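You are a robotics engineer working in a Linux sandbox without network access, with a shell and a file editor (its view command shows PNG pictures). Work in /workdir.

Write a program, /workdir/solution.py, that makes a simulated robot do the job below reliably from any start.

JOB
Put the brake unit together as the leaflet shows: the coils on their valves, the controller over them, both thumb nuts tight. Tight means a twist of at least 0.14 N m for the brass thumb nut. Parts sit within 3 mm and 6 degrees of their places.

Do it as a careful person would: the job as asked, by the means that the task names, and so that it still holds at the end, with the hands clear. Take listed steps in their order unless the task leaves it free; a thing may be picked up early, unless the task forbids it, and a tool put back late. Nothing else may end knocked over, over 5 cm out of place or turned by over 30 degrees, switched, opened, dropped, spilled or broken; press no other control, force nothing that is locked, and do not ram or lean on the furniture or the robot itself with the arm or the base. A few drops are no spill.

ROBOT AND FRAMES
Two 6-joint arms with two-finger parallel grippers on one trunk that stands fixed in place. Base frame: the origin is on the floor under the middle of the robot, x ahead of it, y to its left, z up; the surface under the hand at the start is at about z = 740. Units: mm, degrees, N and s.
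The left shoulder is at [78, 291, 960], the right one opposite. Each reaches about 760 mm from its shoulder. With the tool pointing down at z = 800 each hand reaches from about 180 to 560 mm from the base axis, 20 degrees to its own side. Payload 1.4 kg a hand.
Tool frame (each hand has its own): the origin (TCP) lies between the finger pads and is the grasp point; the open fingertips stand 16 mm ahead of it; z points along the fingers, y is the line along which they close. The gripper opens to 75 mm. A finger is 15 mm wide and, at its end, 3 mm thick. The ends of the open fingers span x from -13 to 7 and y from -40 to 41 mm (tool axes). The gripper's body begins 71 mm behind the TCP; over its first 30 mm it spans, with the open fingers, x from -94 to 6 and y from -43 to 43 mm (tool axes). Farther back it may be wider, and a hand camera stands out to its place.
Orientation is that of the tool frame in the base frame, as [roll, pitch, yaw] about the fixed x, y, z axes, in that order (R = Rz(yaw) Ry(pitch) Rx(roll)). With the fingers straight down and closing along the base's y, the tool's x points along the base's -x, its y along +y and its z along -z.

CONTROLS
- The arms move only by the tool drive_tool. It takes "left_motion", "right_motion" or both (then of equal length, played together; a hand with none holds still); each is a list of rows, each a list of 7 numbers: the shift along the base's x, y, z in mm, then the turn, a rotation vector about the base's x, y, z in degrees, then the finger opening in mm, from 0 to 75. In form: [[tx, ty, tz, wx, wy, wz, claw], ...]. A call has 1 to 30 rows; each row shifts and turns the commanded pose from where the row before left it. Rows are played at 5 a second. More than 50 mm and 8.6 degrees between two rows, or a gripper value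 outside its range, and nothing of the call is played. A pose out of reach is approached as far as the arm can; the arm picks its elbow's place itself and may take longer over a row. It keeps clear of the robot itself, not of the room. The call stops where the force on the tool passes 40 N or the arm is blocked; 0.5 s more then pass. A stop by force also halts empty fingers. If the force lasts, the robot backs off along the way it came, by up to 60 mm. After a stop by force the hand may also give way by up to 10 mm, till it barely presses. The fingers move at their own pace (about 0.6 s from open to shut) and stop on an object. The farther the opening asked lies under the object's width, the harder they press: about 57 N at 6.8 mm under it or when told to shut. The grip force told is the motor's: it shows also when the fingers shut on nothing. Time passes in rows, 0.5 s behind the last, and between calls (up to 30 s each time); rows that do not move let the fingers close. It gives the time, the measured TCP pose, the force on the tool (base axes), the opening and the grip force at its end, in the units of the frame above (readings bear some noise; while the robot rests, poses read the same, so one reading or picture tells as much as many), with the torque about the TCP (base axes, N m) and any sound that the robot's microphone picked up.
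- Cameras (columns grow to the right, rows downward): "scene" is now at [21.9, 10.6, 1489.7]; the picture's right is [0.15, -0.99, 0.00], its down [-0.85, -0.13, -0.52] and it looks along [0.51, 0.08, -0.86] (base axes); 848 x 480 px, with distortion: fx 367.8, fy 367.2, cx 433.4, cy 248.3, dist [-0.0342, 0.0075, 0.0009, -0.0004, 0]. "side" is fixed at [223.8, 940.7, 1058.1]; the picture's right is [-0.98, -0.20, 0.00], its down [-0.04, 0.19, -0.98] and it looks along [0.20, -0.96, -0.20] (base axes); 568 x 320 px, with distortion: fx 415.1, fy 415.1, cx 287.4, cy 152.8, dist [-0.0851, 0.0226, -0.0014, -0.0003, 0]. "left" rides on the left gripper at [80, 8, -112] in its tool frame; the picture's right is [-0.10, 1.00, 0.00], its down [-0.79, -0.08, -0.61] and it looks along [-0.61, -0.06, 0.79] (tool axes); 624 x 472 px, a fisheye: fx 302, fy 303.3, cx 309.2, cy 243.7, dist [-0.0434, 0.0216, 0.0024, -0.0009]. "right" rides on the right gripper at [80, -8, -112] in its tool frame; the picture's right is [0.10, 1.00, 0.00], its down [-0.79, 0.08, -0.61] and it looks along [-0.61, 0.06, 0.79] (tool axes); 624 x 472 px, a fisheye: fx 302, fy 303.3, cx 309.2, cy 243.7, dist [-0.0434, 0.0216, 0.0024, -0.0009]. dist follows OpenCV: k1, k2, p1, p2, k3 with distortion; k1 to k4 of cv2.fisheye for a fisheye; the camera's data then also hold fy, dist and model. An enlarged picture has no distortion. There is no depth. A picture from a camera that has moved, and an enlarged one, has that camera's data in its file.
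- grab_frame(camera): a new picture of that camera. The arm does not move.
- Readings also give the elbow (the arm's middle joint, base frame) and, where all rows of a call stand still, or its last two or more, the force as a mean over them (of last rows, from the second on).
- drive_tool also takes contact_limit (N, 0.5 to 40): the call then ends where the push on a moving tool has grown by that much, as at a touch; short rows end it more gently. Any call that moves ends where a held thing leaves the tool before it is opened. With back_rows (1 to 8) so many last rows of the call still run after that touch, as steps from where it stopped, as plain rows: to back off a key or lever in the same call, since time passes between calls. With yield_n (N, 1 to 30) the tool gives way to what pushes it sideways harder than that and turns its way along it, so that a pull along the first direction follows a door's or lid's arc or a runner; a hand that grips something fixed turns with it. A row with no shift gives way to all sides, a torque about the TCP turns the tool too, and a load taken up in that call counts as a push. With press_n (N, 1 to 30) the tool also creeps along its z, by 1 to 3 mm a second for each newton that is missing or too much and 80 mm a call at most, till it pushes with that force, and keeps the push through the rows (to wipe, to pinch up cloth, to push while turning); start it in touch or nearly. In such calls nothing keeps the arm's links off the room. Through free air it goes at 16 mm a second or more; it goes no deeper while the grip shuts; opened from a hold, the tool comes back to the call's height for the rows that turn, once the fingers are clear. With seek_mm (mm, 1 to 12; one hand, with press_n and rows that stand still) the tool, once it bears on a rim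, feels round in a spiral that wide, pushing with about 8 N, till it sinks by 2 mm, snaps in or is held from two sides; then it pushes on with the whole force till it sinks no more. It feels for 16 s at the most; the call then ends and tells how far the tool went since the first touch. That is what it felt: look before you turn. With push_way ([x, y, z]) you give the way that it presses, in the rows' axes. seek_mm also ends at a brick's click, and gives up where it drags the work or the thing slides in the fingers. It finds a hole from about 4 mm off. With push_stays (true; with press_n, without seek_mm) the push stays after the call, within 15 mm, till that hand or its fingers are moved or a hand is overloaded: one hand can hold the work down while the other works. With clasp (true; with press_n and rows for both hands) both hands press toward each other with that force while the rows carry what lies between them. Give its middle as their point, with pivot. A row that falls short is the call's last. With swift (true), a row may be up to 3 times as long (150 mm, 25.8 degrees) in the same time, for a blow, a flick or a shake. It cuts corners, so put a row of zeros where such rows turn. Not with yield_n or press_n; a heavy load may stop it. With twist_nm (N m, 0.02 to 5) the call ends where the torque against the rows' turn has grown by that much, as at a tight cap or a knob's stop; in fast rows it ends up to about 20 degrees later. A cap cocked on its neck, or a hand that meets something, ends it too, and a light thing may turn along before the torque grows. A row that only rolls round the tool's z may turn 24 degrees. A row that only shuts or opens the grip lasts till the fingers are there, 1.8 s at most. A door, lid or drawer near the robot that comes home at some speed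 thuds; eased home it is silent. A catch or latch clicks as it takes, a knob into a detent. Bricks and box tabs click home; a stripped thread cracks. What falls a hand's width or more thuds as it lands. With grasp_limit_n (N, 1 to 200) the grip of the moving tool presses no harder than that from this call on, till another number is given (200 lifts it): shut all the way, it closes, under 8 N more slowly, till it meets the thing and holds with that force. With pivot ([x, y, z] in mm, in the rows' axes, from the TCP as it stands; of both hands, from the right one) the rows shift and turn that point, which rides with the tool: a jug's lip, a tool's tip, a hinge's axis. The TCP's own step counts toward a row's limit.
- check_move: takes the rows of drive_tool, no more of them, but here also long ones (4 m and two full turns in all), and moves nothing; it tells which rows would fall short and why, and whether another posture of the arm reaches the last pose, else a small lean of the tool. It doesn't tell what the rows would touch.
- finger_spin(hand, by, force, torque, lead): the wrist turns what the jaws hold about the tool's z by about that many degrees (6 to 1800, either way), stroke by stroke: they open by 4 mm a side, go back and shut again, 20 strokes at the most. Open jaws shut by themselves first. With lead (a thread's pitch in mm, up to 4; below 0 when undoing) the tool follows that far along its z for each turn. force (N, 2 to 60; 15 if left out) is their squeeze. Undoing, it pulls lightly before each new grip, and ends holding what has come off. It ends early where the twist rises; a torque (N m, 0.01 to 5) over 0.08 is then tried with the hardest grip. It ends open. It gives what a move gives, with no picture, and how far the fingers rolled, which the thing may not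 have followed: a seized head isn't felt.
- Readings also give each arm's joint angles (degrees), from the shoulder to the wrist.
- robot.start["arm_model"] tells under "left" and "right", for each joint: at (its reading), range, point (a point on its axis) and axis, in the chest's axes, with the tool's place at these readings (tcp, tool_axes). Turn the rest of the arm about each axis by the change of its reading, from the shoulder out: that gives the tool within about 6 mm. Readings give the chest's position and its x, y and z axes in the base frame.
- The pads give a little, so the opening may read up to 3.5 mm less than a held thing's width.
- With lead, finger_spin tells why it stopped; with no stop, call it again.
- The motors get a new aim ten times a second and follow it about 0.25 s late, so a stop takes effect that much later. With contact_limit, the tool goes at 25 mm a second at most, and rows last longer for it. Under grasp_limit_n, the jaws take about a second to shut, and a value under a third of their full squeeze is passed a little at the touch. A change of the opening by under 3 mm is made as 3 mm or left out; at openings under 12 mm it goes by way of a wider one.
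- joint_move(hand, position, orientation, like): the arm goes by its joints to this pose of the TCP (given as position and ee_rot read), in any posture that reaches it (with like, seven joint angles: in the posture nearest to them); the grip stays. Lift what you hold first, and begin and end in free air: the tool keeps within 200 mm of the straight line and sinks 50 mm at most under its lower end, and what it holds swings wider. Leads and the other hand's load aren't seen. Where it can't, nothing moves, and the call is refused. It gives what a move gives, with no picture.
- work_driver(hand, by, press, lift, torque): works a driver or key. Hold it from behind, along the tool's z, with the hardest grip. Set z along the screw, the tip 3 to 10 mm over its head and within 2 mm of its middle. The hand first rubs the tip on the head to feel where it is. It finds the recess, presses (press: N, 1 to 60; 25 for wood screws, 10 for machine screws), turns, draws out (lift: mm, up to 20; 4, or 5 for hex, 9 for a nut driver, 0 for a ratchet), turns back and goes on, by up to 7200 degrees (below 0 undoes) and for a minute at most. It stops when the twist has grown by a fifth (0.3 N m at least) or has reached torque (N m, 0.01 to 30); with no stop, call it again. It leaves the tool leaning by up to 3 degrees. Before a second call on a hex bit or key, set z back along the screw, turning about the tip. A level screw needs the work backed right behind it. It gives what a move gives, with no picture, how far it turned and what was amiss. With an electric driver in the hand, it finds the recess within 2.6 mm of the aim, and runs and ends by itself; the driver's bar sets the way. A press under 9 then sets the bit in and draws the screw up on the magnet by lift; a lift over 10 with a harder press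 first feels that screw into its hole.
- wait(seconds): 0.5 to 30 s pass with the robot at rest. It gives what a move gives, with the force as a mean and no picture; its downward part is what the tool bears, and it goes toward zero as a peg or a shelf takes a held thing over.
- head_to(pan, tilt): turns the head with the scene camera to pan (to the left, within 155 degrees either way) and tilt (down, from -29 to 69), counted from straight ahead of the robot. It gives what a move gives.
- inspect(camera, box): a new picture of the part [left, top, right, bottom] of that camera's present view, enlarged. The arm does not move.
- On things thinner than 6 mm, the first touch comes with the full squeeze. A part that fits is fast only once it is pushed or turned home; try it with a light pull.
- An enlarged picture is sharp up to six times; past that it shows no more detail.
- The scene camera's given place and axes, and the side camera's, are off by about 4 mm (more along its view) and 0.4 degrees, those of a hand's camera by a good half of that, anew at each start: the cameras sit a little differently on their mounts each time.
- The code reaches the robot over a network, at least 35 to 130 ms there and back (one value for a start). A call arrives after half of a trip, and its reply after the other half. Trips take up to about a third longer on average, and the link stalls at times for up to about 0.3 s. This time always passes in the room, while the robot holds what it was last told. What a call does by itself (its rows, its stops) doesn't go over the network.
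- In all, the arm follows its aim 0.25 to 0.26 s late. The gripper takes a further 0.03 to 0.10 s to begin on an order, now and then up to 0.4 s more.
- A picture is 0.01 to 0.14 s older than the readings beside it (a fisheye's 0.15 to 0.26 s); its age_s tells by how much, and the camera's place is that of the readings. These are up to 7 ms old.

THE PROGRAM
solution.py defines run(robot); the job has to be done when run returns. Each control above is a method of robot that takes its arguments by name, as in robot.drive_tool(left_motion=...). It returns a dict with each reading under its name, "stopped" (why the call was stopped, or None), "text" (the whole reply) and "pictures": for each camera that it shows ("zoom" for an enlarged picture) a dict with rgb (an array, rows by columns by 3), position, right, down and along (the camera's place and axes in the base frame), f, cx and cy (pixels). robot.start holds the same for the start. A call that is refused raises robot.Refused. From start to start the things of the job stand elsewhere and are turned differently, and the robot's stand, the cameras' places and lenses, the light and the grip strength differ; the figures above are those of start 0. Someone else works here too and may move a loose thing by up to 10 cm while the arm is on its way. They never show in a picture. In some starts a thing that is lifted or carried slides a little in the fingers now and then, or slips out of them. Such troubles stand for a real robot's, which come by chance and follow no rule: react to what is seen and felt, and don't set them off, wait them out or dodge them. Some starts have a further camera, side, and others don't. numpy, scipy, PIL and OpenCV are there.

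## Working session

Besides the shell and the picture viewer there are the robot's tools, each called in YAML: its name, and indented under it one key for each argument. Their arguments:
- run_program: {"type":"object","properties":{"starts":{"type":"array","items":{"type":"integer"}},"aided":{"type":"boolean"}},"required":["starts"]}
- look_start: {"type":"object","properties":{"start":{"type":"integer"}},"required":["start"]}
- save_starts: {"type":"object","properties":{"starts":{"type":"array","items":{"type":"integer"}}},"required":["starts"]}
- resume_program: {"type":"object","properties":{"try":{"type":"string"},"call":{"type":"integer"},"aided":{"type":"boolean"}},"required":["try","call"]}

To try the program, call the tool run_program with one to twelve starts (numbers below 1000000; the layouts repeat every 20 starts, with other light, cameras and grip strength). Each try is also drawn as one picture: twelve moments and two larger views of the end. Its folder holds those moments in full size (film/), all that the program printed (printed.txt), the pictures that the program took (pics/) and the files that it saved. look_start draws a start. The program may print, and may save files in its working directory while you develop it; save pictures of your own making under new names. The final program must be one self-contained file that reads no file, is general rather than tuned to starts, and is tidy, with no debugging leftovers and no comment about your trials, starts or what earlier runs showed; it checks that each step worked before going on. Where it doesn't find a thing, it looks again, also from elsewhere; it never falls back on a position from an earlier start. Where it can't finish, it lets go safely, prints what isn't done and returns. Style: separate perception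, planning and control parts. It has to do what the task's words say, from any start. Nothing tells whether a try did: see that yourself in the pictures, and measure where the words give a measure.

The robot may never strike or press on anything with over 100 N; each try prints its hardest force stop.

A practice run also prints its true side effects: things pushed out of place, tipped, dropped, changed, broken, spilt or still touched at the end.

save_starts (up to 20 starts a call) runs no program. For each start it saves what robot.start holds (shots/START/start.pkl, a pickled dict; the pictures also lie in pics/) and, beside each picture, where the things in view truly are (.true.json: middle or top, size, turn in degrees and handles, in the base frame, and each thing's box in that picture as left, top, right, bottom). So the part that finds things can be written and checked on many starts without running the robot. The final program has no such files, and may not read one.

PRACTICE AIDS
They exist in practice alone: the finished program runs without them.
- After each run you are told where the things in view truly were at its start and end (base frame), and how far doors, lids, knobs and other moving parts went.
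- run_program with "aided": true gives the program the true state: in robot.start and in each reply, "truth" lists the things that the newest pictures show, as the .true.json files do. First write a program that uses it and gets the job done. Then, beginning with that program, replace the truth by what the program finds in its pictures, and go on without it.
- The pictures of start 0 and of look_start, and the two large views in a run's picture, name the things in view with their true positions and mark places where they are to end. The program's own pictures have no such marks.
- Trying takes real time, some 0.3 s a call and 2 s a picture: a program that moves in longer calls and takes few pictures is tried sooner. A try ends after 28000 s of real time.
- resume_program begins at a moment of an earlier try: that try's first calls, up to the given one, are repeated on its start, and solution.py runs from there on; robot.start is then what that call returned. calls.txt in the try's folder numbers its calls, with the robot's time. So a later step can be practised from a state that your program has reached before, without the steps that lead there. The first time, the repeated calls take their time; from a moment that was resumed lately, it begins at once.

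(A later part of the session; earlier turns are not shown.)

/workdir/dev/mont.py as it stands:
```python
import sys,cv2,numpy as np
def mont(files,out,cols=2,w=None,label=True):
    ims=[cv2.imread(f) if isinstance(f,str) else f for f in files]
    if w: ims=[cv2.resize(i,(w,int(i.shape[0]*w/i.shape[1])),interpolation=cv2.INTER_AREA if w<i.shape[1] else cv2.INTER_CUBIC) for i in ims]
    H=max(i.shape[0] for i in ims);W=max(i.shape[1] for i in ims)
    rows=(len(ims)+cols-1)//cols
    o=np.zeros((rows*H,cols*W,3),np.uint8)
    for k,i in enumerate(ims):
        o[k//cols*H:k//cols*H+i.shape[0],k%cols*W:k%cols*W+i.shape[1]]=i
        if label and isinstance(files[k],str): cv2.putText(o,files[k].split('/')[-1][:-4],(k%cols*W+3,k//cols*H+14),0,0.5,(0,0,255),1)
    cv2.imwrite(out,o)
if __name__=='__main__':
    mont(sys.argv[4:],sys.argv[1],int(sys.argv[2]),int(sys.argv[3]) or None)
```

```bash
cd /workdir && cat src/60_moves.py src/70_hand.py
```

```text
# =============================================================================
# Planning: grips, transfers and screwing strokes
# =============================================================================

PAD = np.array([-1.0, 0, 11.5])  # the point of the pads that is to lie on a round part's axis
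FINGER_PLAY = 9.0
SEATING_TILTS = (-24, 48)
RELAY_COST = 10.0


@dataclass(eq=False)
class Grip:
    """A way to hold a part: the hand, its lean from the part's axis, and the tool's pose in the part's frame."""
    kind: str
    side: str
    tilt: float
    tool: np.ndarray
    width: float
    cost: float = 0.0

    @property
    def opening(self):
        return self.width + 2 * FINGER_PLAY

    @property
    def release(self):
        """The opening that lets go of the part on its seat."""
        return self.width + 8 if self.kind in COILS else self.opening


@lru_cache
def grips(kind):
    """The fingers close across a round part's axis. The controller is taken by its connector."""
    found = []
    for side, tilt in product(SHOULDERS, range(-24, 61, 6) if kind == 'controller' else range(-174, 180, 6)):
        rotation, lean = turn(Y, -tilt) @ DOWN, np.radians(tilt)
        if kind == 'controller':
            tool = frame((2.5 + 6 * abs(np.sin(lean))) * Z - rotation @ [-1, 0, FINGER_TIP], rotation)
            found += [Grip(kind, side, tilt, frame(rotation=turn(Z, yaw)) @ tool, 24) for yaw in (90, -90)]
            found += [Grip(kind, side, tilt, frame(-2 * Y, turn(Z, yaw)) @ tool, 48, cost=3) for yaw in (0, 180)]
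        else:
            height, width = (3, 25) if kind == 'nut' else (2, 22)
            found.append(Grip(kind, side, tilt, frame(height * np.cos(lean) * Z - rotation @ PAD, rotation), width))
    return found


def levelled(pose):
    """A round part's pose, spun so that its y axis is level."""
    axis = axis_of(pose)
    y = unit(np.cross(Z, axis)) if abs(axis[2]) < 0.9999 else Y
    return frame(place_of(pose), np.column_stack([np.cross(y, axis), y, axis]))


def look_alikes(kind, pose, step=15):
    """The poses that leave the part as it is."""
    if kind == 'controller':
        return [pose]
    level = levelled(pose)
    return [spun(level, angle) for angle in range(0, 360, step)]


def cheapest(options, further_cost):
    """Of (cost, option) pairs, the cheapest once the further cost, never below zero, is added."""
    best = (np.inf, None)
    for cost, option in sorted(options, key=lambda pair: pair[0]):
        if cost >= best[0]:
            break
        best = min(best, (cost + further_cost(option), option), key=lambda pair: pair[0])
    return best


def reach_cost(side, pose, rise):
    """How awkward the arm is at this pose and just over it."""
    if axis_of(pose)[2] > -0.45:
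        return np.inf
    spare = min(slack(side, pose), slack(side, raised(pose, rise)))
    if spare < 4:
        return np.inf
    *_, sway, roll = posture_of(side, pose)
    return (max(0.0, 40 - spare) / 16) ** 2 + (roll / 100) ** 2 + (sway / 45) ** 2


def room_cost(pose, skin, obstacles, rises=(0, 12, 30)):
    """How tight it is for the hand to come down to this pose."""
    least = np.inf
    for rise in rises:
        least = min(least, room(raised(pose, rise), skin, obstacles, 10) - min(rise / 6, 2))
        if least < -1:
            return np.inf
    return (max(0.0, 6 - least) / 3) ** 2


def sight_cost(pose, target, obstacles):
    """Whether something stands between the hand's camera and its target."""
    line, _ = line_points(carried(raised(pose, 8), CAMERA_IN_TOOL), target + 6 * Z, 8)
    return 4.0 * any(body.clearance(line, 5).min() < 3 for body in obstacles)


@dataclass
class Transfer:
    """A part is taken in the pose `start` and set down in the pose `goal`, on a seat or on the table."""
    cost: float = np.inf
    part: Part = None
    grip: Grip = None
    start: np.ndarray = None
    goal: np.ndarray = None
    seat: Part = None


@dataclass
class Stroke:
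    """A nut is turned clockwise by `angle`, from the pose `start` on."""
    cost: float = np.inf
    grip: Grip = None
    start: np.ndarray = None
    angle: float = 0.0


def best_of(plans, default=None):
    return min(plans, key=lambda plan: plan.cost, default=default)


class Planner:
    """Chooses the next move in a scene. Tool poses near those that went wrong before cost more."""

    def __init__(self, scene, mishaps):
        self.scene, self.mishaps = scene, mishaps
        self.seatings, self.sequels = {}, {}

    def pose_cost(self, side, tool, rise=20):
        cost = reach_cost(side, tool, rise)
        return cost + 3 * sum(side == other and distance(tool, pose) < 40 and np.linalg.norm(
            swing_between(tool, pose)) < 20 for other, pose in self.mishaps if cost < np.inf)

    def taking(self, part, grip, pose):
        """The best look-alike of the part's pose to take it in, with its cost."""
        skin, obstacles = skin_of(grip.opening), self.scene.obstacles(part)
        options = [(grip.cost + self.pose_cost(grip.side, alike @ grip.tool), alike)
                   for alike in look_alikes(part.kind, pose)]

        def further_cost(alike):
            cost = room_cost(alike @ grip.tool, skin, obstacles)
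            return cost if cost == np.inf else cost + sight_cost(alike @ grip.tool, place_of(pose), obstacles)
        return cheapest(options, further_cost)

    def seating(self, part, grip, seat):
        """The best look-alike of the seat's pose to bring the part to, with its cost."""
        if part.kind == 'nut':
            stroke = self.stroke(grip, seat, part)
            return stroke.cost - 3, stroke.start
        lowest = 0 if part.kind == 'controller' else 12
        skin, obstacles = skin_of(grip.release), self.scene.obstacles(part)
        options = [(self.pose_cost(grip.side, alike @ grip.tool, ENTRY[part.kind] + 10), alike)
                   for alike in look_alikes(part.kind, seat.on(self.scene.block).pose)]
        cost, goal = cheapest(options, lambda alike: room_cost(raised(alike @ grip.tool, lowest), skin, obstacles))
        return cost + ((grip.tilt - 15) / 30) ** 2, goal

    def stroke(self, grip, seat, *without):
        """The best stroke on this seat's nut."""
        skin, obstacles = skin_of(grip.opening), self.scene.obstacles(seat, *without)
        poses = look_alikes('nut', seat.on(self.scene.block).pose, 10)[::-1]
        costs = np.array([self.pose_cost(grip.side, pose @ grip.tool) for pose in poses])
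        for i in np.nonzero(costs < np.inf)[0]:
            costs[i] += room_cost(poses[i] @ grip.tool, skin, obstacles, (0,)) / 2
        return best_of(Stroke(np.roll(costs, -i)[:steps + 1].max() + 36 / steps + (grip.tilt / 40) ** 2,
                              grip, pose, 10 * steps) for i, pose in enumerate(poses) for steps in (4, 6, 8, 10, 12))

    def screwing(self, seat):
        return best_of(self.stroke(grip, seat) for grip in grips('nut') if -12 <= grip.tilt <= 42)

    def straight(self, part, seat, pose):
        """The best transfer of the part from this pose to the seat."""
        best = Transfer()
        for grip in grips(part.kind):
            if SEATING_TILTS[0] <= grip.tilt <= SEATING_TILTS[1]:
                cost, start = self.taking(part, grip, pose)
                if cost < best.cost:
                    if (grip, seat) not in self.seatings:
                        self.seatings[grip, seat] = self.seating(part, grip, seat)
                    more, goal = self.seatings[grip, seat]
                    best = best_of([best, Transfer(cost + more, part, grip, start, goal, seat)])
        return best

    def free_spots(self, part, side):
        """A few bare places of the table, before this arm, with room for the part and the fingers."""
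        obstacles = [body for body in self.scene.obstacles(part) if body.bounds[1][2] > self.scene.level + 1]
        points = np.array([(x, y, self.scene.level) for x in (285, 315, 345) for y in range(-280, 281, 35)])
        gaps = np.min([body.clearance(points + 3 * Z, 100) for body in obstacles], axis=0)
        points = points[gaps > min(75 if part.kind == 'controller' else 45, gaps.max() - 5)]
        return sorted(points, key=lambda point: abs(point[1] - SHOULDERS[side][1] / 4) + abs(point[0] - 330))[:8]

    def setting_down(self, part, grip):
        """The best pose on the table from which the part will come to rest, with its cost.

        A round part that is set down leaning rights itself. If it can't be stood up, it is laid down.
        """
        if part.kind == 'controller':
            tilts = [(0.0, 0)]
        else:
            tilts = [((lean / 16) ** 2, lean) for lean in range(-24, 25, 6)]
            tilts += [(RELAY_COST + (lean / 8) ** 2, sign * (90 + lean)) for sign in (-1, 1) for lean in (-18, -9, 0, 9, 18)]
        skin, obstacles = skin_of(grip.opening), self.scene.obstacles(part)
        spots, options = self.free_spots(part, grip.side), []
        for (cost, tilt), yaw in product(tilts, range(0, 360, 30)):
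            rotation = turn(Z, yaw) @ turn(Y, tilt)
            if (rotation @ axis_of(grip.tool))[2] < -0.5:
                foot = -(part_skin(part.kind)[:, :3] @ rotation[2]).min() * Z
                poses = [frame(spot + foot, rotation) for spot in spots]
                options += [(cost + self.pose_cost(grip.side, pose @ grip.tool), pose) for pose in poses]

        def further_cost(pose):
            cost = room_cost(pose @ grip.tool, skin, obstacles)
            if part.kind == 'controller' and cost < np.inf:
                cost += room_cost(raised(pose, 8), part_skin(part.kind), obstacles, (0,))
                if pose.tobytes() not in self.sequels:
                    self.sequels[pose.tobytes()] = min(self.straight(part, CONTROLLER_SEAT, pose).cost, 20)
                cost += self.sequels[pose.tobytes()]
            return cost
        return cheapest(options, further_cost)

    def relay(self, part):
        """The best transfer of the part to a place on the table from which it is easier to fit."""
        best = Transfer()
        takings = [(*self.taking(part, grip, part.pose), grip) for grip in grips(part.kind)]
        for cost, start, grip in sorted(takings, key=lambda taking: taking[0]):
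            if cost + RELAY_COST < best.cost:
                more, goal = self.setting_down(part, grip)
                best = best_of([best, Transfer(cost + more + RELAY_COST, part, grip, start, goal)])
        return best

    def toward(self, seat):
        """The best transfer that brings a part to the seat or nearer to it."""
        parts = [part for part in self.scene.loose if part.kind == seat.kind]
        best = best_of((self.straight(part, seat, part.pose) for part in parts), Transfer())
        return best if best.cost < RELAY_COST else best_of([best] + [self.relay(part) for part in parts])

    def next_transfer(self, seat):
        """Like `toward`, but a loose part that is in the way is first put aside."""
        best = self.toward(seat)
        wanted = [part for part in self.scene.loose if part.kind == seat.kind]
        for other in self.scene.loose if best.cost == np.inf else []:
            if other not in wanted and any(distance(other.pose, part.pose) < 250 for part in wanted):
                cleared = replace(self.scene, loose=[part for part in self.scene.loose if part is not other])
                if Planner(cleared, self.mishaps).toward(seat).cost < np.inf:
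                    best = best_of([best, self.relay(other)])
        return best


# =============================================================================
# Control: the hands
# =============================================================================

FULL_GRIP, LIGHT_GRIP, FULL_OPENING = 200, 22, 75.0


class Hand:
    """An arm with its gripper and camera. All of its poses are in the terms of its own readings."""

    def __init__(self, robot, side):
        self.robot, self.side = robot, side
        self.note(robot.start)
        self.command, self.opening = self.pose, min(self.gap, FULL_OPENING)
        self.grip = None  # how a part is held now, if one is
        self.camera, self.mount, self.mount_error = None, None, np.zeros(3)

    def note(self, reply):
        position, angles, self.gap, self.force, self.moment = (
            reply[f'{self.side}_{name}'] for name in ('position', 'ee_rot', 'finger_gap', 'contact_force', 'moment'))
        self.pose = frame(position, Rotation.from_euler('xyz', angles, degrees=True).as_matrix())

    @property
    def skin(self):
        return skin_of(self.gap, self.grip.kind, inverse(self.grip.tool)) if self.grip else skin_of(self.gap)

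    @property
    def load(self):
        """The part in the hand."""
        return Part(self.grip.kind, self.pose @ inverse(self.grip.tool))

    @property
    def lag(self):
        """How far the tool is from its command."""
        return place_of(self.pose) - place_of(self.command)

    def move(self, poses, opening=None, pace=40.0, rest=2, **limits):
        """Commands the poses in turn, `pace` mm a row. Tells whether the move ran to its end."""
        if opening is not None:
            self.opening = float(np.clip(opening, 0, FULL_OPENING))
        steps = [self.command]
        for goal in poses:
            start = steps[-1]
            count = 1 + int(max(distance(start, goal) / pace, np.linalg.norm(swing_between(start, goal)) / 8.2))
            steps += [blend(start, goal, (i + 1) / count) for i in range(count)]
        steps += [steps[-1]] * rest
        for first in range(0, len(steps) - 1, 30):
            chunk = steps[first:first + 31]
            rows = [[*map(float, place_of(b) - place_of(a)), *map(float, swing_between(a, b)), self.opening]
                    for a, b in zip(chunk, chunk[1:])]
            reply = self.robot.drive_tool(**{f'{self.side}_motion': rows}, **limits)
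            self.note(reply)
            ended = bool(reply['stopped']) or 'short' in reply['text']
            self.command = self.pose if ended else chunk[-1]
            if self.grip and self.gap < self.grip.width - 8:
                kind, self.grip = self.grip.kind, None
                raise Trouble(f'the {NAMES[kind]} slipped out of the fingers')
            if ended:
                return False
        return True

    def travel(self, goal, obstacles, opening=None):
        for _ in range(3):
            skin = self.skin if opening is None else skin_of(opening)
            poses = route(self.side, self.command, goal, skin, obstacles)
            if poses and self.move(poses, opening):
                return
            self.move([backed_off(self.side, self.pose, 30)], pace=15)
        raise Trouble(f'the {self.side} arm could not get through')

    def correct(self, goal, share=1.0, **options):
        """Moves the command by what the tool lacks of the goal."""
        place = place_of(self.command) + share * (place_of(goal) - place_of(self.pose))
        rotation = turn(swing_between(self.pose, goal), share) @ self.command[:3, :3]
        return self.move([frame(place, rotation)], **options)

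    def reach(self, goal, tolerance, pace=10):
        """Brings the tool itself, which trails its command, to the goal."""
        if slack(self.side, goal) < -4:
            raise Trouble(f'the {self.side} arm does not reach that far')
        self.correct(goal, pace=pace)
        for _ in range(3):
            if distance(self.pose, goal) > tolerance:
                self.correct(goal, 0.7, pace=pace, rest=1)

    def withdraw(self, obstacles):
        self.move([raised(self.command, 22)], pace=10, rest=0)
        self.move([stand_off(self.side, self.command, self.skin, obstacles, 12)], pace=20, rest=1)

    def close(self, force, width):
        self.move([], 0, grasp_limit_n=force)
        if abs(self.gap - width) > 4.5:
            self.move([], rest=3)
        if abs(self.gap - width) > 4.5:
            raise Trouble('the fingers did not close on the part')

    def release(self, opening):
        self.grip = None
        self.move([], opening, rest=3)

    def start_camera(self):
        self.camera = Camera(self.robot, self.side, table_patch((200, 420) if self.side == 'left' else (-420, -200)))
        self.mount = inverse(self.pose) @ self.camera.pose
        views, gaps = [], []
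        for opening in (60, 24):
            self.move([], opening, rest=5)
            views.append(self.view(carried(self.pose, list(product((-16, 16), (-42, 42), (-15, 28))))))
            gaps.append(self.gap)
        self.mount_error = mount_error(self.pose, views, gaps)

    def view(self, points):
        self.camera.pose = self.pose @ self.mount
        return self.camera.view(points, [Body(finger_solids(self.gap), self.pose)],
                                frame(self.pose[:3, :3] @ self.mount_error))

    def find(self, body, reach, others=(), least=0.58):
        """The body as the camera sees it, within `reach` mm of where it is expected."""
        low, high = body.bounds
        view = self.view(np.array(list(product(*zip(low - reach - 3, high + reach + 3)))))
        fit = locate(view, body.solids, [body.pose], reach, others)
        if fit.support < 0.7:
            leaning = [turned(body.pose, turn(axis, 12), place_of(body.pose)) for axis in (X, -X, Y, -Y)]
            wider = locate(view, body.solids, [body.pose] + leaning * int(max(high - low) < 50), reach + 10, others)
            fit = max(fit, wider, key=lambda fit: fit.support)
        if fit.support < least:
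            raise Trouble(f'the {self.side} hand does not see what it came for')
        return Body(body.solids, fit.pose)

    def check_load(self):
        """Looks how the part sits in the fingers now."""
        tool = inverse(self.find(self.load.body, 5).pose) @ self.pose
        self.grip = replace(self.grip, tool=tool)
```

```bash
cd /workdir && cat src/80_skills.py src/90_job.py dev/dbg.py dev/build.py dev/s.py
```

```text
# =============================================================================
# Control: taking, setting down, fitting and screwing
# =============================================================================

# How far over its place a part is let go; the coils and the controller slide down the rest.
RELEASE_HEIGHT = {'yellow': 11.0, 'blue': 11.0, 'controller': 1.0}
MOUTHS = {'yellow': [(0, 0, -COIL_HEIGHT / 2)], 'blue': [(0, 0, -COIL_HEIGHT / 2)], 'nut': [(0, 0, -NUT_HEIGHT / 2)],
          'controller': [(x, y, -CONTROLLER_HEIGHT) for x, y in STUDS]}
TIGHT_TWIST, LEAST_TWIST = 0.26, 0.19  # read from the motors, so well over the 0.14 N m asked for
NEARLY_DOWN = 1.4


def take(hand, plan, scene):
    grip, obstacles = plan.grip, scene.obstacles()
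    hand.travel(stand_off(hand.side, plan.start @ grip.tool, skin_of(grip.opening), obstacles), obstacles, grip.opening)
    seen = hand.find(Part(grip.kind, plan.start).body, 28)
    if np.linalg.norm(swing_between(seen.pose, plan.start)) > 18:
        raise Trouble(f'the {NAMES[grip.kind]} has been moved')
    if hand.pose[2, 3] > (seen.pose @ grip.tool)[2, 3] + 45:
        hand.correct(backed_off(hand.side, seen.pose @ grip.tool, 34), pace=20, rest=1)
    for rise, tolerance in ((17, 3), (0, 1.5)):
        hand.reach(raised(seen.pose @ grip.tool, rise), tolerance)
        seen = hand.find(seen, 6)
    if distance(hand.pose, seen.pose @ grip.tool) > 2:
        hand.reach(seen.pose @ grip.tool, 1.5)
    hand.close(FULL_GRIP if grip.kind == 'controller' else LIGHT_GRIP, grip.width)
    hand.grip = grip
    hand.withdraw(scene.obstacles(plan.part))
    hand.check_load()


def set_down(hand, goal, obstacles):
    """Lowers the part until the tool stops following its command, and lets go."""
    kind, tool = hand.grip.kind, goal @ hand.grip.tool
    hand.travel(stand_off(hand.side, tool, hand.skin, obstacles), obstacles)
    hand.check_load()
    hand.correct(raised(goal @ hand.grip.tool, 26), pace=10)
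    lags = []
    while len(lags) < 16 and (len(lags) < 3 or lags[-1] < min(lags[-4:]) + 4):
        hand.move([raised(hand.command, -4)], rest=1)
        lags.append(hand.lag[2])
    hand.move([raised(hand.command, lags[-1] - min(lags[-4:]) - 1)])
    hand.release(hand.grip.opening)
    hand.withdraw(obstacles + [Part(kind, goal).body])


class Fitting:
    """Brings the part in the hand to a seat, guided by the sight of both."""

    def __init__(self, hand, goal, scene):
        self.hand, self.kind, self.landmark = hand, hand.grip.kind, scene.landmark
        self.seat = inverse(self.landmark.pose) @ goal

    def tool_at(self, height):
        return self.landmark.pose @ raised(self.seat, height) @ self.hand.grip.tool

    def look(self, reach=5):
        self.hand.check_load()
        self.landmark = self.hand.find(self.landmark, reach, [self.hand.load.body])

    def offset(self):
        """How far the part's holes are beside their pins, and its height over the seat."""
        mouths = MOUTHS[self.kind]
        shifts = carried(inverse(self.landmark.pose @ self.seat) @ self.hand.load.pose, mouths) - mouths
        return np.hypot(*shifts.T[:2]).max(), shifts[:, 2].mean()

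    def arrive(self, obstacles):
        hand = self.hand
        hand.travel(stand_off(hand.side, self.tool_at(ENTRY[self.kind]), hand.skin, obstacles, 30), obstacles)
        self.look(28)
        hand.correct(self.tool_at(ENTRY[self.kind] + 16), pace=12)
        self.look()

    def align(self):
        height = ENTRY[self.kind] + 4
        for allowed in (1.2, 1.2, 1.6, 2.0, 2.5):
            self.hand.reach(self.tool_at(height), 1.0, pace=6)
            self.look()
            beside, over = self.offset()
            if beside < allowed and over < height + 4:
                return
        raise Trouble(f'the {NAMES[self.kind]} could not be lined up with its place')

    def lower(self, height, **limits):
        """Goes straight down toward this height over the seat."""
        way = axis_of(self.landmark.pose) * (height - self.offset()[1])
        self.hand.move([shifted(self.hand.command, way)], pace=3, **limits)

    def slide_on(self):
        """Puts a coil or the controller over its pins and as far down as it is to be carried."""
        entry = ENTRY[self.kind]
        for _ in range(3):
            self.align()
            self.lower(entry - 11)
            self.hand.check_load()
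            if self.offset()[1] < entry - 5:
                break
        else:
            raise Trouble(f'the {NAMES[self.kind]} does not go on')
        for _ in range(4):
            if self.offset()[1] > RELEASE_HEIGHT[self.kind] + 2.5:
                self.lower(max(RELEASE_HEIGHT[self.kind], self.offset()[1] - 16), contact_limit=12)


def fit_part(hand, seat, goal, scene, obstacles):
    fitting = Fitting(hand, goal, scene)
    fitting.arrive(obstacles)
    fitting.slide_on()
    hand.release(hand.grip.release)
    hand.withdraw(obstacles + [seat.on(scene.block).body])


class Screwing:
    """Turns a nut in strokes about its stud.

    The arm's errors differ between the two ends of a stroke, so the controller is looked at from both.
    """

    def __init__(self, hand, stroke, scene):
        self.hand, self.grip, self.angle = hand, stroke.grip, stroke.angle
        self.ends = [scene.landmark] * 2
        self.seat = inverse(scene.landmark.pose) @ stroke.start
        self.height, self.lags = ENTRY['nut'] / 2, [np.zeros(3)] * 2

    def nut_at(self, share, rise=0.0):
        lid = blend(self.ends[0].pose, self.ends[1].pose, share)
        return lid @ raised(spun(self.seat, -share * self.angle), self.height + rise)

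    def swing(self, first, last, rise=0.0, **options):
        """Moves along the stroke from one share of it to another, allowing for the arm's sag."""
        shares = np.linspace(first, last, 2 + int(abs(last - first) * self.angle / 8))[1:]
        sag = np.mean(self.lags, axis=0)
        return self.hand.move([shifted(self.nut_at(share, rise) @ self.grip.tool, -sag) for share in shares], **options)

    def look(self, end, reach=5):
        """Sees the controller from this end of the stroke, and how high the nut is, if that is on its stud."""
        hand = self.hand
        nut = hand.load.body if hand.grip else Part('nut', self.nut_at(end)).body
        self.ends[end], self.lags[end] = hand.find(self.ends[end], reach, [nut]), hand.lag
        if not hand.grip:
            seen = hand.find(Part('nut', self.nut_at(end)).body, 5)
            *beside, self.height = place_of(inverse(self.ends[end].pose @ self.seat) @ seen.pose)
            if np.hypot(*beside) > 4:
                raise Trouble('the nut is not on its stud')

    def arrive(self, obstacles, rise):
        """Comes to the start of the stroke, `rise` mm too high, by way of its end."""
        hand = self.hand
        skin, opening = (hand.skin, None) if hand.grip else (skin_of(self.grip.opening), self.grip.opening)
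        hand.travel(stand_off(hand.side, self.nut_at(1, 5) @ self.grip.tool, skin, obstacles), obstacles, opening)
        self.look(1, 28)
        self.ends[0] = self.ends[1]
        hand.correct(self.nut_at(1, rise) @ self.grip.tool, pace=12)
        self.look(1)
        self.ends[0], self.lags[0] = self.ends[1], self.lags[1]
        self.swing(1, 0, rise)
        self.look(0, 14)

    def twist(self):
        """The torque with which the nut holds against a clockwise turn, the arm's friction included."""
        nut = self.nut_at(0.5)
        lever = (place_of(self.hand.pose) - place_of(nut)) / 1000
        return float((self.hand.moment + np.cross(lever, self.hand.force)) @ axis_of(nut))

    def feel(self, friction=None):
        """A stroke in small steps that ends when the nut is tight. Returns the twist at each step."""
        shares, twists = np.linspace(0, 1, 1 + int(self.angle / 5)), []
        for i, (first, last) in enumerate(zip(shares, shares[1:])):
            ran = self.swing(first, last)
            twists.append(self.twist() - (friction[i] if friction else 0))
            if friction and (twists[-1] >= TIGHT_TWIST or not ran):
                break
        return twists

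    def stroke(self, friction=None):
        """Grips, turns, lets go and comes back. Returns the highest twist felt."""
        hand = self.hand
        if distance(hand.pose, self.nut_at(0) @ self.grip.tool) > 2.5:
            hand.reach(self.nut_at(0) @ self.grip.tool, 1.5)
        hand.close(FULL_GRIP if friction else LIGHT_GRIP, self.grip.width)
        if friction:
            twists = self.feel(friction)
            share, twist = len(twists) / len(friction), max(twists)
        else:
            ran = self.swing(0, 1, rest=1)
            share, twist = 1.0, 0.0
        hand.release(self.grip.opening)
        if share == 1:
            self.look(1)
        if twist < TIGHT_TWIST:
            self.swing(share, 0, rest=1)
        return twist

    def run_down(self):
        heights = []
        while self.height > NEARLY_DOWN:
            if len(heights) < 3:
                self.look(0)
            self.stroke()
            heights.append(self.height)
            turns = int(540 / self.angle) + 1
            if len(heights) > turns and heights[-1] > heights[-1 - turns] - 0.6:
                break

    def tighten(self):
        friction = self.feel()
        self.swing(1, 0, rest=1)
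        twists = [0.0]
        while twists[-1] < TIGHT_TWIST and min(twists[-2:]) < LEAST_TWIST:
            if len(twists) * self.angle > 1100:
                raise Trouble('the nut does not get tight')
            twists.append(self.stroke(friction))
        if self.height > NEARLY_DOWN + 1:
            raise Trouble('the nut is stuck above the controller')


def start_nut(hand, seat, stroke, scene, obstacles):
    """Sets the nut on its stud and turns it until the thread has taken."""
    screwing = Screwing(hand, stroke, scene)
    screwing.arrive(obstacles, 20)
    fitting = Fitting(hand, stroke.start, scene)
    fitting.landmark = screwing.ends[0]
    fitting.align()
    screwing.ends[0], screwing.grip, screwing.height = fitting.landmark, hand.grip, ENTRY['nut'] - 4
    fitting.lower(screwing.height)
    screwing.swing(0, 1)
    hand.release(stroke.grip.opening)
    hand.withdraw(obstacles + [seat.on(scene.block).body])


def screw_nut(hand, stroke, scene):
    screwing = Screwing(hand, stroke, scene)
    screwing.arrive(scene.obstacles(), 16)
    hand.reach(screwing.nut_at(0) @ stroke.grip.tool, 1.5)
    screwing.run_down()
    screwing.tighten()
    hand.withdraw(scene.obstacles())


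# =============================================================================
# The job
# =============================================================================

MOST_STEPS = 45


class Job:
    """Looks at the table, does the next step of the leaflet, and looks again, until nothing is left."""

    def __init__(self, robot):
        self.robot = robot
        self.hands = {side: Hand(robot, side) for side in SHOULDERS}
        self.tight, self.mishaps, self.left = [], [], list(SEATS)

    def carry_out(self):
        for hand in self.hands.values():
            hand.travel(PARKED[hand.side], [PLATFORM])
            hand.start_camera()
        scout = Scout(self.robot)
        for _ in range(MOST_STEPS):
            scene = scout.survey()
            self.left = [seat for seat in SEATS if seat not in scene.filled or seat in NUT_SEATS and seat not in self.tight]
            if not self.left:
                return
            self.step(self.left[0], scene)

    def step(self, seat, scene):
        planner = Planner(scene, self.mishaps)
        plan = planner.screwing(seat) if seat in scene.filled else planner.next_transfer(seat)
        if plan.cost == np.inf:
            raise Trouble(f'no {NAMES[seat.kind]} is within reach')
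        hand = self.hands[plan.grip.side]
        try:
            if seat in scene.filled:
                screw_nut(hand, plan, scene)
                self.tight.append(seat)
            else:
                self.transfer(hand, plan, planner)
        except (Trouble, self.robot.Refused) as trouble:
            print(f'Trying again: {trouble}.')
            self.mishaps.append((hand.side, hand.pose))
            self.let_go(hand, plan, planner)
        hand.travel(PARKED[hand.side], scene.obstacles() + [seat.on(scene.block).body])

    @staticmethod
    def transfer(hand, plan, planner):
        scene, part, seat = planner.scene, plan.part, plan.seat
        take(hand, plan, scene)
        obstacles = scene.obstacles(part)
        if seat is None:
            set_down(hand, plan.goal, obstacles)
        elif seat.kind == 'nut':
            stroke = planner.stroke(hand.grip, seat, part)
            if stroke.cost == np.inf:
                raise Trouble('the nut sits badly in the fingers')
            start_nut(hand, seat, stroke, scene, obstacles)
        else:
            cost, goal = planner.seating(part, hand.grip, seat)
            if cost == np.inf:
                raise Trouble(f'the {NAMES[part.kind]} sits badly in the fingers')
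            fit_part(hand, seat, goal, scene, obstacles)

    @staticmethod
    def let_go(hand, plan, planner):
        """Sets down what the hand holds, if anything, and draws the hand clear."""
        scene = planner.scene
        if hand.grip:
            obstacles = scene.obstacles(plan.part)
            try:
                hand.withdraw(obstacles)
                _, goal = planner.setting_down(plan.part, hand.grip)
                return set_down(hand, plan.start if goal is None else goal, obstacles)
            except Trouble as trouble:
                print(f'While setting down: {trouble}.')
        hand.release(plan.grip.opening)
        hand.withdraw(scene.obstacles())


def run(robot):
    job = Job(robot)
    try:
        job.carry_out()
    except (Trouble, robot.Refused) as trouble:
        print(f'Giving up: {trouble}.')
    if job.left:
        print('Not done: ' + ', '.join(NAMES[seat.kind] for seat in job.left) + '.')
    else:
        print('The brake unit is assembled, and both nuts are tight.')
# ---- dev-only logging ----
import pickle,time,sys,builtins
np.set_printoptions(precision=1,suppress=True,linewidth=200)
COUNT=[0];SAVE=True;LOG=open('log.txt','w',buffering=1);CALLS=[0];T0=time.time()
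def log(*a): builtins.print(*a,file=LOG)
def print(*a): log('!!',*a);builtins.print(*a)
def overlay(view,bodies,text='',others=()):
    im=np.clip(view.rgb,0,255).astype(np.uint8)[:,:,::-1].copy()
    for b in bodies:
        _,px,_=visible_edges(view,b,4/view.scale(place_of(b.pose)),others)
        for p in px:
            x,y=int(round(p[0])),int(round(p[1]))
            if 0<=x<im.shape[1] and 0<=y<im.shape[0]: im[y,x]=(255,0,255) if b is bodies[0] else (255,255,0)
    for i,t in enumerate(text.split('\n')): cv2.putText(im,t,(2,im.shape[0]-8-18*i),0,0.6,(255,255,255),1,cv2.LINE_AA)
    return im
def name_of(solids): return 'block' if solids[0] is BLOCK[0] else next((k for k,v in SHAPES.items() if v is solids),'?')
def dump(view,n,**k):
    pickle.dump(dict(rgb=cv2.imencode('.png',np.clip(view.rgb,0,255).astype(np.uint8))[1],f=view.f,centre=view.centre,pose=view.pose,blockers=[(b.solids[0].corners[0,1]*-2,b.pose) for b in view.blockers],**k),open('v%03d.pkl'%n,'wb'))
_locate=locate
def locate(view,solids,guesses,reach,others=(),**k):
    t=time.time();f=_locate(view,solids,guesses,reach,others,**k);g=guesses[0];COUNT[0]+=1
    log('  #%d'%COUNT[0],name_of(solids),'r%g sup %.2f col %.1f doubt %.2f'%(reach,f.support,f.colour,f.doubt),'d',place_of(f.pose)-place_of(g),'rot',turn_vector(f.pose[:3,:3]@g[:3,:3].T),'%.1fs'%(time.time()-t))
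    if SAVE:
        cv2.imwrite('o%03d.jpg'%COUNT[0],overlay(view,[Body(solids,f.pose)],'%d %s %.2f'%(COUNT[0],name_of(solids),f.support),others=others))
        if f.support<0.7 or SAVE=='all':
            dump(view,COUNT[0],name=name_of(solids),ncoils=(len(solids)-len(BLOCK))//len(SHAPES['blue']),guesses=guesses,reach=reach,others=[(name_of(o.solids),o.pose) for o in others],fit=f.pose,k=k)
    return f
_note=Hand.note
def note(s,r): s.r=r;_note(s,r)
Hand.note=note
_move=Hand.move
def move(s,poses,*a,**k):
    ok=False
    try: ok=_move(s,poses,*a,**k);return ok
    finally:
        r=s.r;f=sys._getframe(1);who=f.f_code.co_name+'<'+f.f_back.f_code.co_name
        log('   ',s.side[0],who,'c%d t%.0f'%(CALLS[0],r['time_s']),place_of(s.pose),'lag',s.lag,turn_vector(s.pose[:3,:3]@s.command[:3,:3].T),'F',np.array(s.force),'M',np.round(np.array(s.moment)*100),'gap',s.gap,r[s.side+'_grip_force'],*[v for k,v in r.items() if 'sound' in k and v],'' if ok else 'NOT OK '+str(r['stopped'] or r['text'][:300]))
Hand.move=move
def kind(n): return 'yellow' if 'yellow' in n else 'blue' if 'blue valve' in n else 'nut' if 'nut' in n else 'controller' if 'contr' in n else 'block' if 'block' in n else 'other'
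def after(owner,name,fn):
    old=getattr(owner,name)
    def new(*a,**k):
        t=time.time();r=old(*a,**k);fn(r,time.time()-t,*a);return r
    setattr(owner,name,new)
def tilt_of(p): return '%.0f'%angle_between(axis_of(p),Z)
NS=[0]
def on_survey(sc,dt,*a):
    NS[0]+=1;pickle.dump(dict(block=sc.block,filled=[SEATS.index(s) for s in sc.filled],loose=[(p.kind,p.pose) for p in sc.loose],clutter=dict(vars(sc.clutter))),open('scene%02d.pkl'%NS[0],'wb'))
    log('== SURVEY %d c%d %.0fs (real %.0f) filled'%(NS[0],CALLS[0],dt,time.time()-T0),[SEATS.index(s) for s in sc.filled],'lacking',[sc.lacking(k) for k in SHAPES],'block',place_of(sc.block),*['%s%s/%s'%(p.kind[0],np.int32(place_of(p.pose)),tilt_of(p.pose)) for p in sc.loose])
after(Scout,'survey',on_survey)
def on_plan(p,dt,*a):
    if p.grip: log('== PLAN %.0fs cost %.1f'%(dt,p.cost),p.grip.kind,p.grip.side,'tilt',p.grip.tilt,'w',p.grip.width,place_of(p.start),tilt_of(p.start),*(['angle',p.angle] if isinstance(p,Stroke) else ['->',place_of(p.goal),tilt_of(p.goal),'SEAT' if p.seat else 'RELAY']))
after(Planner,'next_transfer',on_plan);after(Planner,'screwing',on_plan)
after(Hand,'start_camera',lambda r,dt,h: log('mount',h.side,h.mount_error))
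after(Hand,'check_load',lambda r,dt,h: log('     held at',place_of(inverse(h.grip.tool)),'axis',axis_of(inverse(h.grip.tool))*57.3))
after(Fitting,'look',lambda r,dt,f,*a: log('     OFFSET %.1f %.1f'%f.offset(),place_of(inverse(f.landmark.pose@f.seat)@f.hand.load.pose),swing_between(f.landmark.pose@f.seat,f.hand.load.pose)))
after(Screwing,'look',lambda r,dt,s,end,*a: log('     NUT end',end,'height %.2f'%s.height,'tool miss',place_of(inverse(s.nut_at(end)@s.grip.tool)@s.hand.pose),'ends differ',place_of(s.ends[1].pose@s.seat)-place_of(s.ends[0].pose@s.seat)))
after(Screwing,'feel',lambda r,dt,s,*a: log('     TWISTS',np.int32(np.round(np.array(r)*100))))
class Counting:
    def __init__(s,robot): s._r=robot
    def __getattr__(s,n):
        v=getattr(s._r,n)
        if n in('start','Refused'): return v
        def call(*a,**k): CALLS[0]+=1;return v(*a,**k)
        return call
_run=run
def run(robot): _run(Counting(robot));log('== END real %.0f'%(time.time()-T0))
import glob,sys
def source(): return ''.join(open(f).read() for f in sorted(glob.glob('/workdir/src/*.py')))
if __name__=='__main__':
    open('/workdir/solution.py','w').write(source().rstrip()+'\n'+''.join('\n\n'+open(f).read() for f in sys.argv[1:]))
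import sys,time,pickle,glob,json; sys.path.insert(0,'/workdir/dev')
import build
open('/tmp/sol_src.py','w').write(build.source()); sys.path.insert(0,'/tmp')
from sol_src import *
import sol_src
from mont import mont
np.set_printoptions(precision=2,suppress=True,linewidth=200)
def overlay(view,bodies,text='',crop=None,size=None,others=()):
    im=np.clip(view.rgb,0,255).astype(np.uint8)[:,:,::-1].copy()
    im[view.blocked>0]=(im[view.blocked>0]*0.6+np.array([0,40,0])).astype(np.uint8)
    k=1
    if crop is not None:
        c=view.pixels(place_of(bodies[0].pose));r=crop*view.scale(place_of(bodies[0].pose));k=size/(2*r);o=c-r
        im=cv2.warpAffine(im,np.array([[k,0,-o[0]*k],[0,k,-o[1]*k]]),(size,size),flags=cv2.INTER_LINEAR if k>1 else cv2.INTER_AREA)
    else: o=np.zeros(2)
    for b in bodies:
        _,px,_=visible_edges(view,b,4/k/view.scale(place_of(b.pose)),others)
        for p in (px-o)*k:
            x,y=int(round(p[0])),int(round(p[1]))
            if 0<=x<im.shape[1] and 0<=y<im.shape[0]: im[y,x]=(255,0,255) if b is bodies[0] else (255,255,0)
    for i,t in enumerate(text.split('\n')): cv2.putText(im,t,(2,11+12*i),0,0.36,(255,255,255),1,cv2.LINE_AA)
    return im
def solids_of(n): return BLOCK if n=='block' else SHAPES[n]
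def loadv(p):
    d=pickle.load(open(p,'rb'))
    v=View(dict(rgb=cv2.imdecode(d['rgb'],1),f=d['f'],cx=d['centre'][0],cy=d['centre'][1]),d['pose'],[1,1,1],[Body(finger_solids(g),P) for g,P in d['blockers']])
    d['others']=[Body(solids_of(n),P) for n,P in d['others'] if n!='?']
    return v,d
```

```bash
cd /workdir && cat dev/t_cradle.py dev/calib.py; ls runs/018_start60 | head -30; ls runs/018_start60 | grep pkl; ls runs/018_start60/film
```

```text
from s import *; from data import sets; from t_hand import hand_view
S=sets();F=[f for f in pickle.load(open('dev/fits.pkl','rb')) if f['k']=='block' and f['support']>0.7]
V=[(hand_view(S[f['s']]['meta'][f['i']],f['g']),f['pose']) for f in F]
for d in glob.glob('runs/013_start40/v0*.pkl')+glob.glob('runs/018_start60/v0*.pkl'):
    pass
if __name__=='__main__':
  ims=[]
  for v,P in V[:6]:
    for c in((-42,58),(-42,-58),(43,62),(43,-62)):
        b=Body(BOARD[9:],P@frame((0,0,0)));p=carried(P,[*c,-42])
        if v.shows(v.pixels(p),30) and Body(BLOCK,P).hit(v.eye,unit(p-v.eye)[None])[0][0]>np.linalg.norm(p-v.eye)-15:
            ims.append(overlay(v,[Body([Box((0,.1),(0,.1),(0,.1))],frame(p)),b],str(c),28,280,[Body(BLOCK,P)]))
  mont(ims[:12],'view/a.png',6)
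from s import *; from data import sets; from t_hand import hand_view
import re,inspect
def params(fn):
    g={}
    class Rec(dict):
        def get(s,k,v): g.setdefault(k,v); return v
    fn(Rec(a=1));return g
def allpts(sol,eye,step): return np.vstack([p[0] for s_ in sol for p in s_.edges(eye,step)])
def calibrate(fn,items,fixed,its=4,reach=1.0,g=None):
    g=dict(params(fn),**(g or {}));names=[k for k in g if k not in fixed]
    for it in range(its):
        H=np.eye(len(names))*0.5;b=np.zeros(len(names));sup=[]
        sol=fn(g);pert=[fn(dict(g,**{k:g[k]+1e-4})) for k in names]
        for item in items:
            v,pose,oth=item[0],item[1],(item[2] if len(item)>2 else ())
            f=fit_edges(v,sol,pose,reach,oth);item[1]=pose=f.pose;sup.append(f.support)
            body=Body(sol,pose);sc=v.scale(place_of(pose));step=3/sc*1.0137
            pts,px,n=visible_edges(v,body,step,oth)
            off,st=find_edges(v,body,px,n,int(max(3,sc*(1.5 if it<2 else 0.7))))
            eye=carried(inverse(pose),v.eye);A=allpts(sol,eye,step)
            from scipy.spatial import cKDTree
            idx=cKDTree(carried(pose,A)).query(pts)[1]
            pull=np.column_stack([((v.pixels(pts+.01*a)-px)*n).sum(1)/.01 for a in(X,Y,Z)])
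            Jp=np.hstack([pull,np.radians(np.cross(pts-place_of(pose),pull))])
            cols=[]
            for p in pert:
                B=allpts(p,eye,step)
                cols.append((((B-A)[idx]@pose[:3,:3].T)*pull).sum(1)/1e-4 if len(B)==len(A) else np.zeros(len(idx)))
            Jg=np.column_stack(cols);w=st/(1+(off/(sc*(0.8 if it<2 else 0.3)))**2)**2
            Hpp=Jp.T@(Jp*w[:,None])+np.eye(6)*1e-2;Hpg=Jp.T@(Jg*w[:,None])
            H+=Jg.T@(Jg*w[:,None])-Hpg.T@np.linalg.solve(Hpp,Hpg);b+=Jg.T@(w*off)-Hpg.T@np.linalg.solve(Hpp,Jp.T@(w*off))
        d=np.linalg.solve(H,b)
        for k,x in zip(names,d): g[k]=g[k]+x
    print('support',np.mean(sup).round(3),{k:round(float(x),2) for k,x in g.items()})
    return g
if __name__=='__main__':
    S=sets();F=pickle.load(open('dev/fits.pkl','rb'))
    def items(ks,th): return [[hand_view(S[f['s']]['meta'][f['i']],f['g']),f['pose']] for f in F if f['k'] in ks and f['support']>th]
    calibrate(block_solids,items(['block'],0.68),['vy'],6)
    calibrate(lambda g:coil_solids('yellow',g),items(['yellow'],0.6),['bot'],7)
    calibrate(lambda g:coil_solids('blue',g),items(['blue'],0.6),['bot'],7)
    calibrate(nut_solids,items(['nut'],0.45),['r'],6)
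    calibrate(controller_solids,items(['controller'],0.55),[],12)
calls.txt
film
film.png
log.txt
o001.jpg
o002.jpg
o003.jpg
o004.jpg
o005.jpg
o006.jpg
o007.jpg
o008.jpg
o009.jpg
o010.jpg
o011.jpg
o012.jpg
o013.jpg
o014.jpg
o015.jpg
o016.jpg
o017.jpg
o018.jpg
o019.jpg
o020.jpg
o021.jpg
o022.jpg
o023.jpg
o024.jpg
o025.jpg
o026.jpg
scene01.pkl
scene02.pkl
scene03.pkl
scene04.pkl
scene05.pkl
scene06.pkl
scene07.pkl
scene08.pkl
scene09.pkl
scene10.pkl
scene11.pkl
scene12.pkl
scene13.pkl
v077.pkl
v078.pkl
00_0s.png
01_38s.png
02_89s.png
03_129s.png
04_179s.png
05_275s.png
06_378s.png
07_579s.png
08_679s.png
09_793s.png
10_978s.png
11_1137s.png
```

View /workdir/runs/018_start60/o077.jpg

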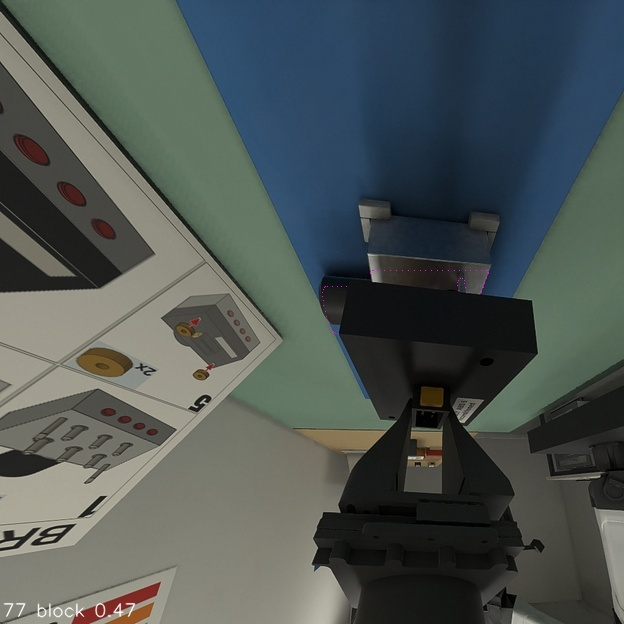

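```bash
cd /workdir && sed -i 's/Box((0,.1),(0,.1),(0,.1))/Box((0,2),(0,2),(0,2))/' dev/t_cradle.py && PYTHONPATH=dev python3 dev/t_cradle.py
```

```text
Traceback (most recent call last):
  File "/workdir/dev/t_cradle.py", line 1, in <module>
    from s import *; from data import sets; from t_hand import hand_view
    ^^^^^^^^^^^^^^^
  File "/workdir/dev/s.py", line 4, in <module>
    from sol_src import *
  File "/tmp/sol_src.py", line 13, in <module>
    import cv2
ModuleNotFoundError: No module named 'cv2'
```

View /workdir/view/a.png

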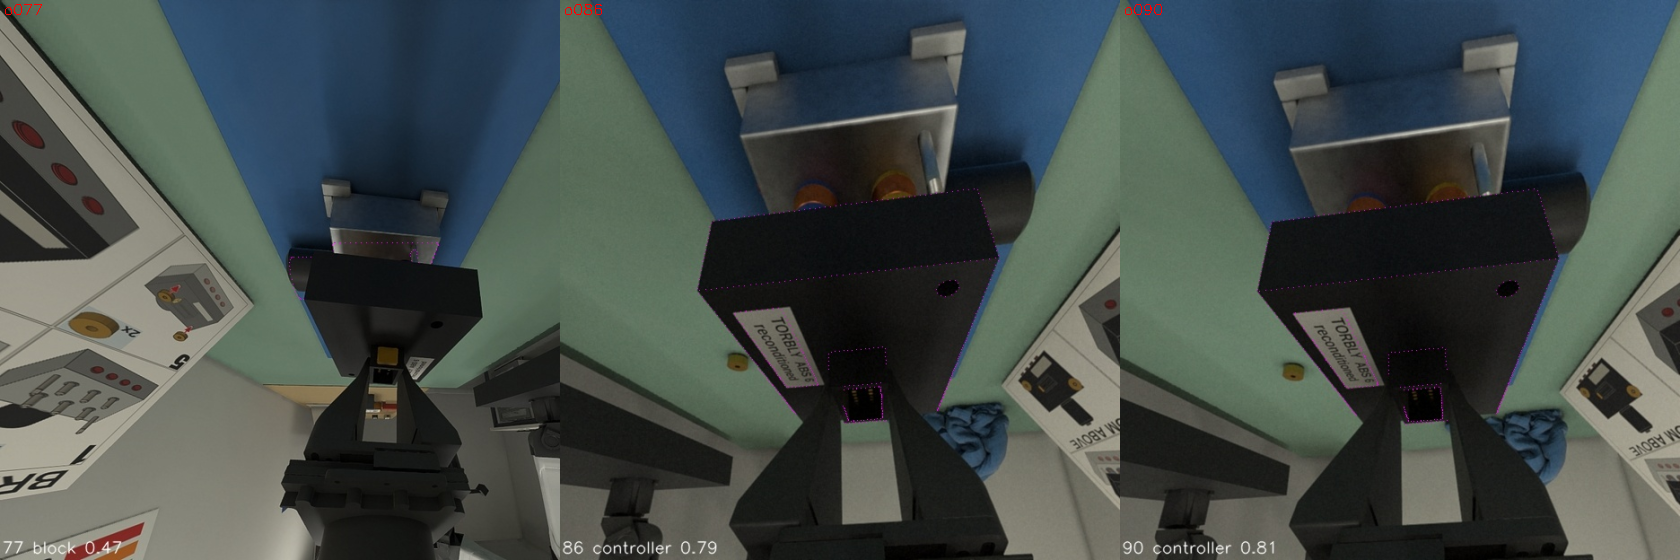

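```bash
cd /workdir && python3 dev/t_cradle.py
```

```text
(no output)
```

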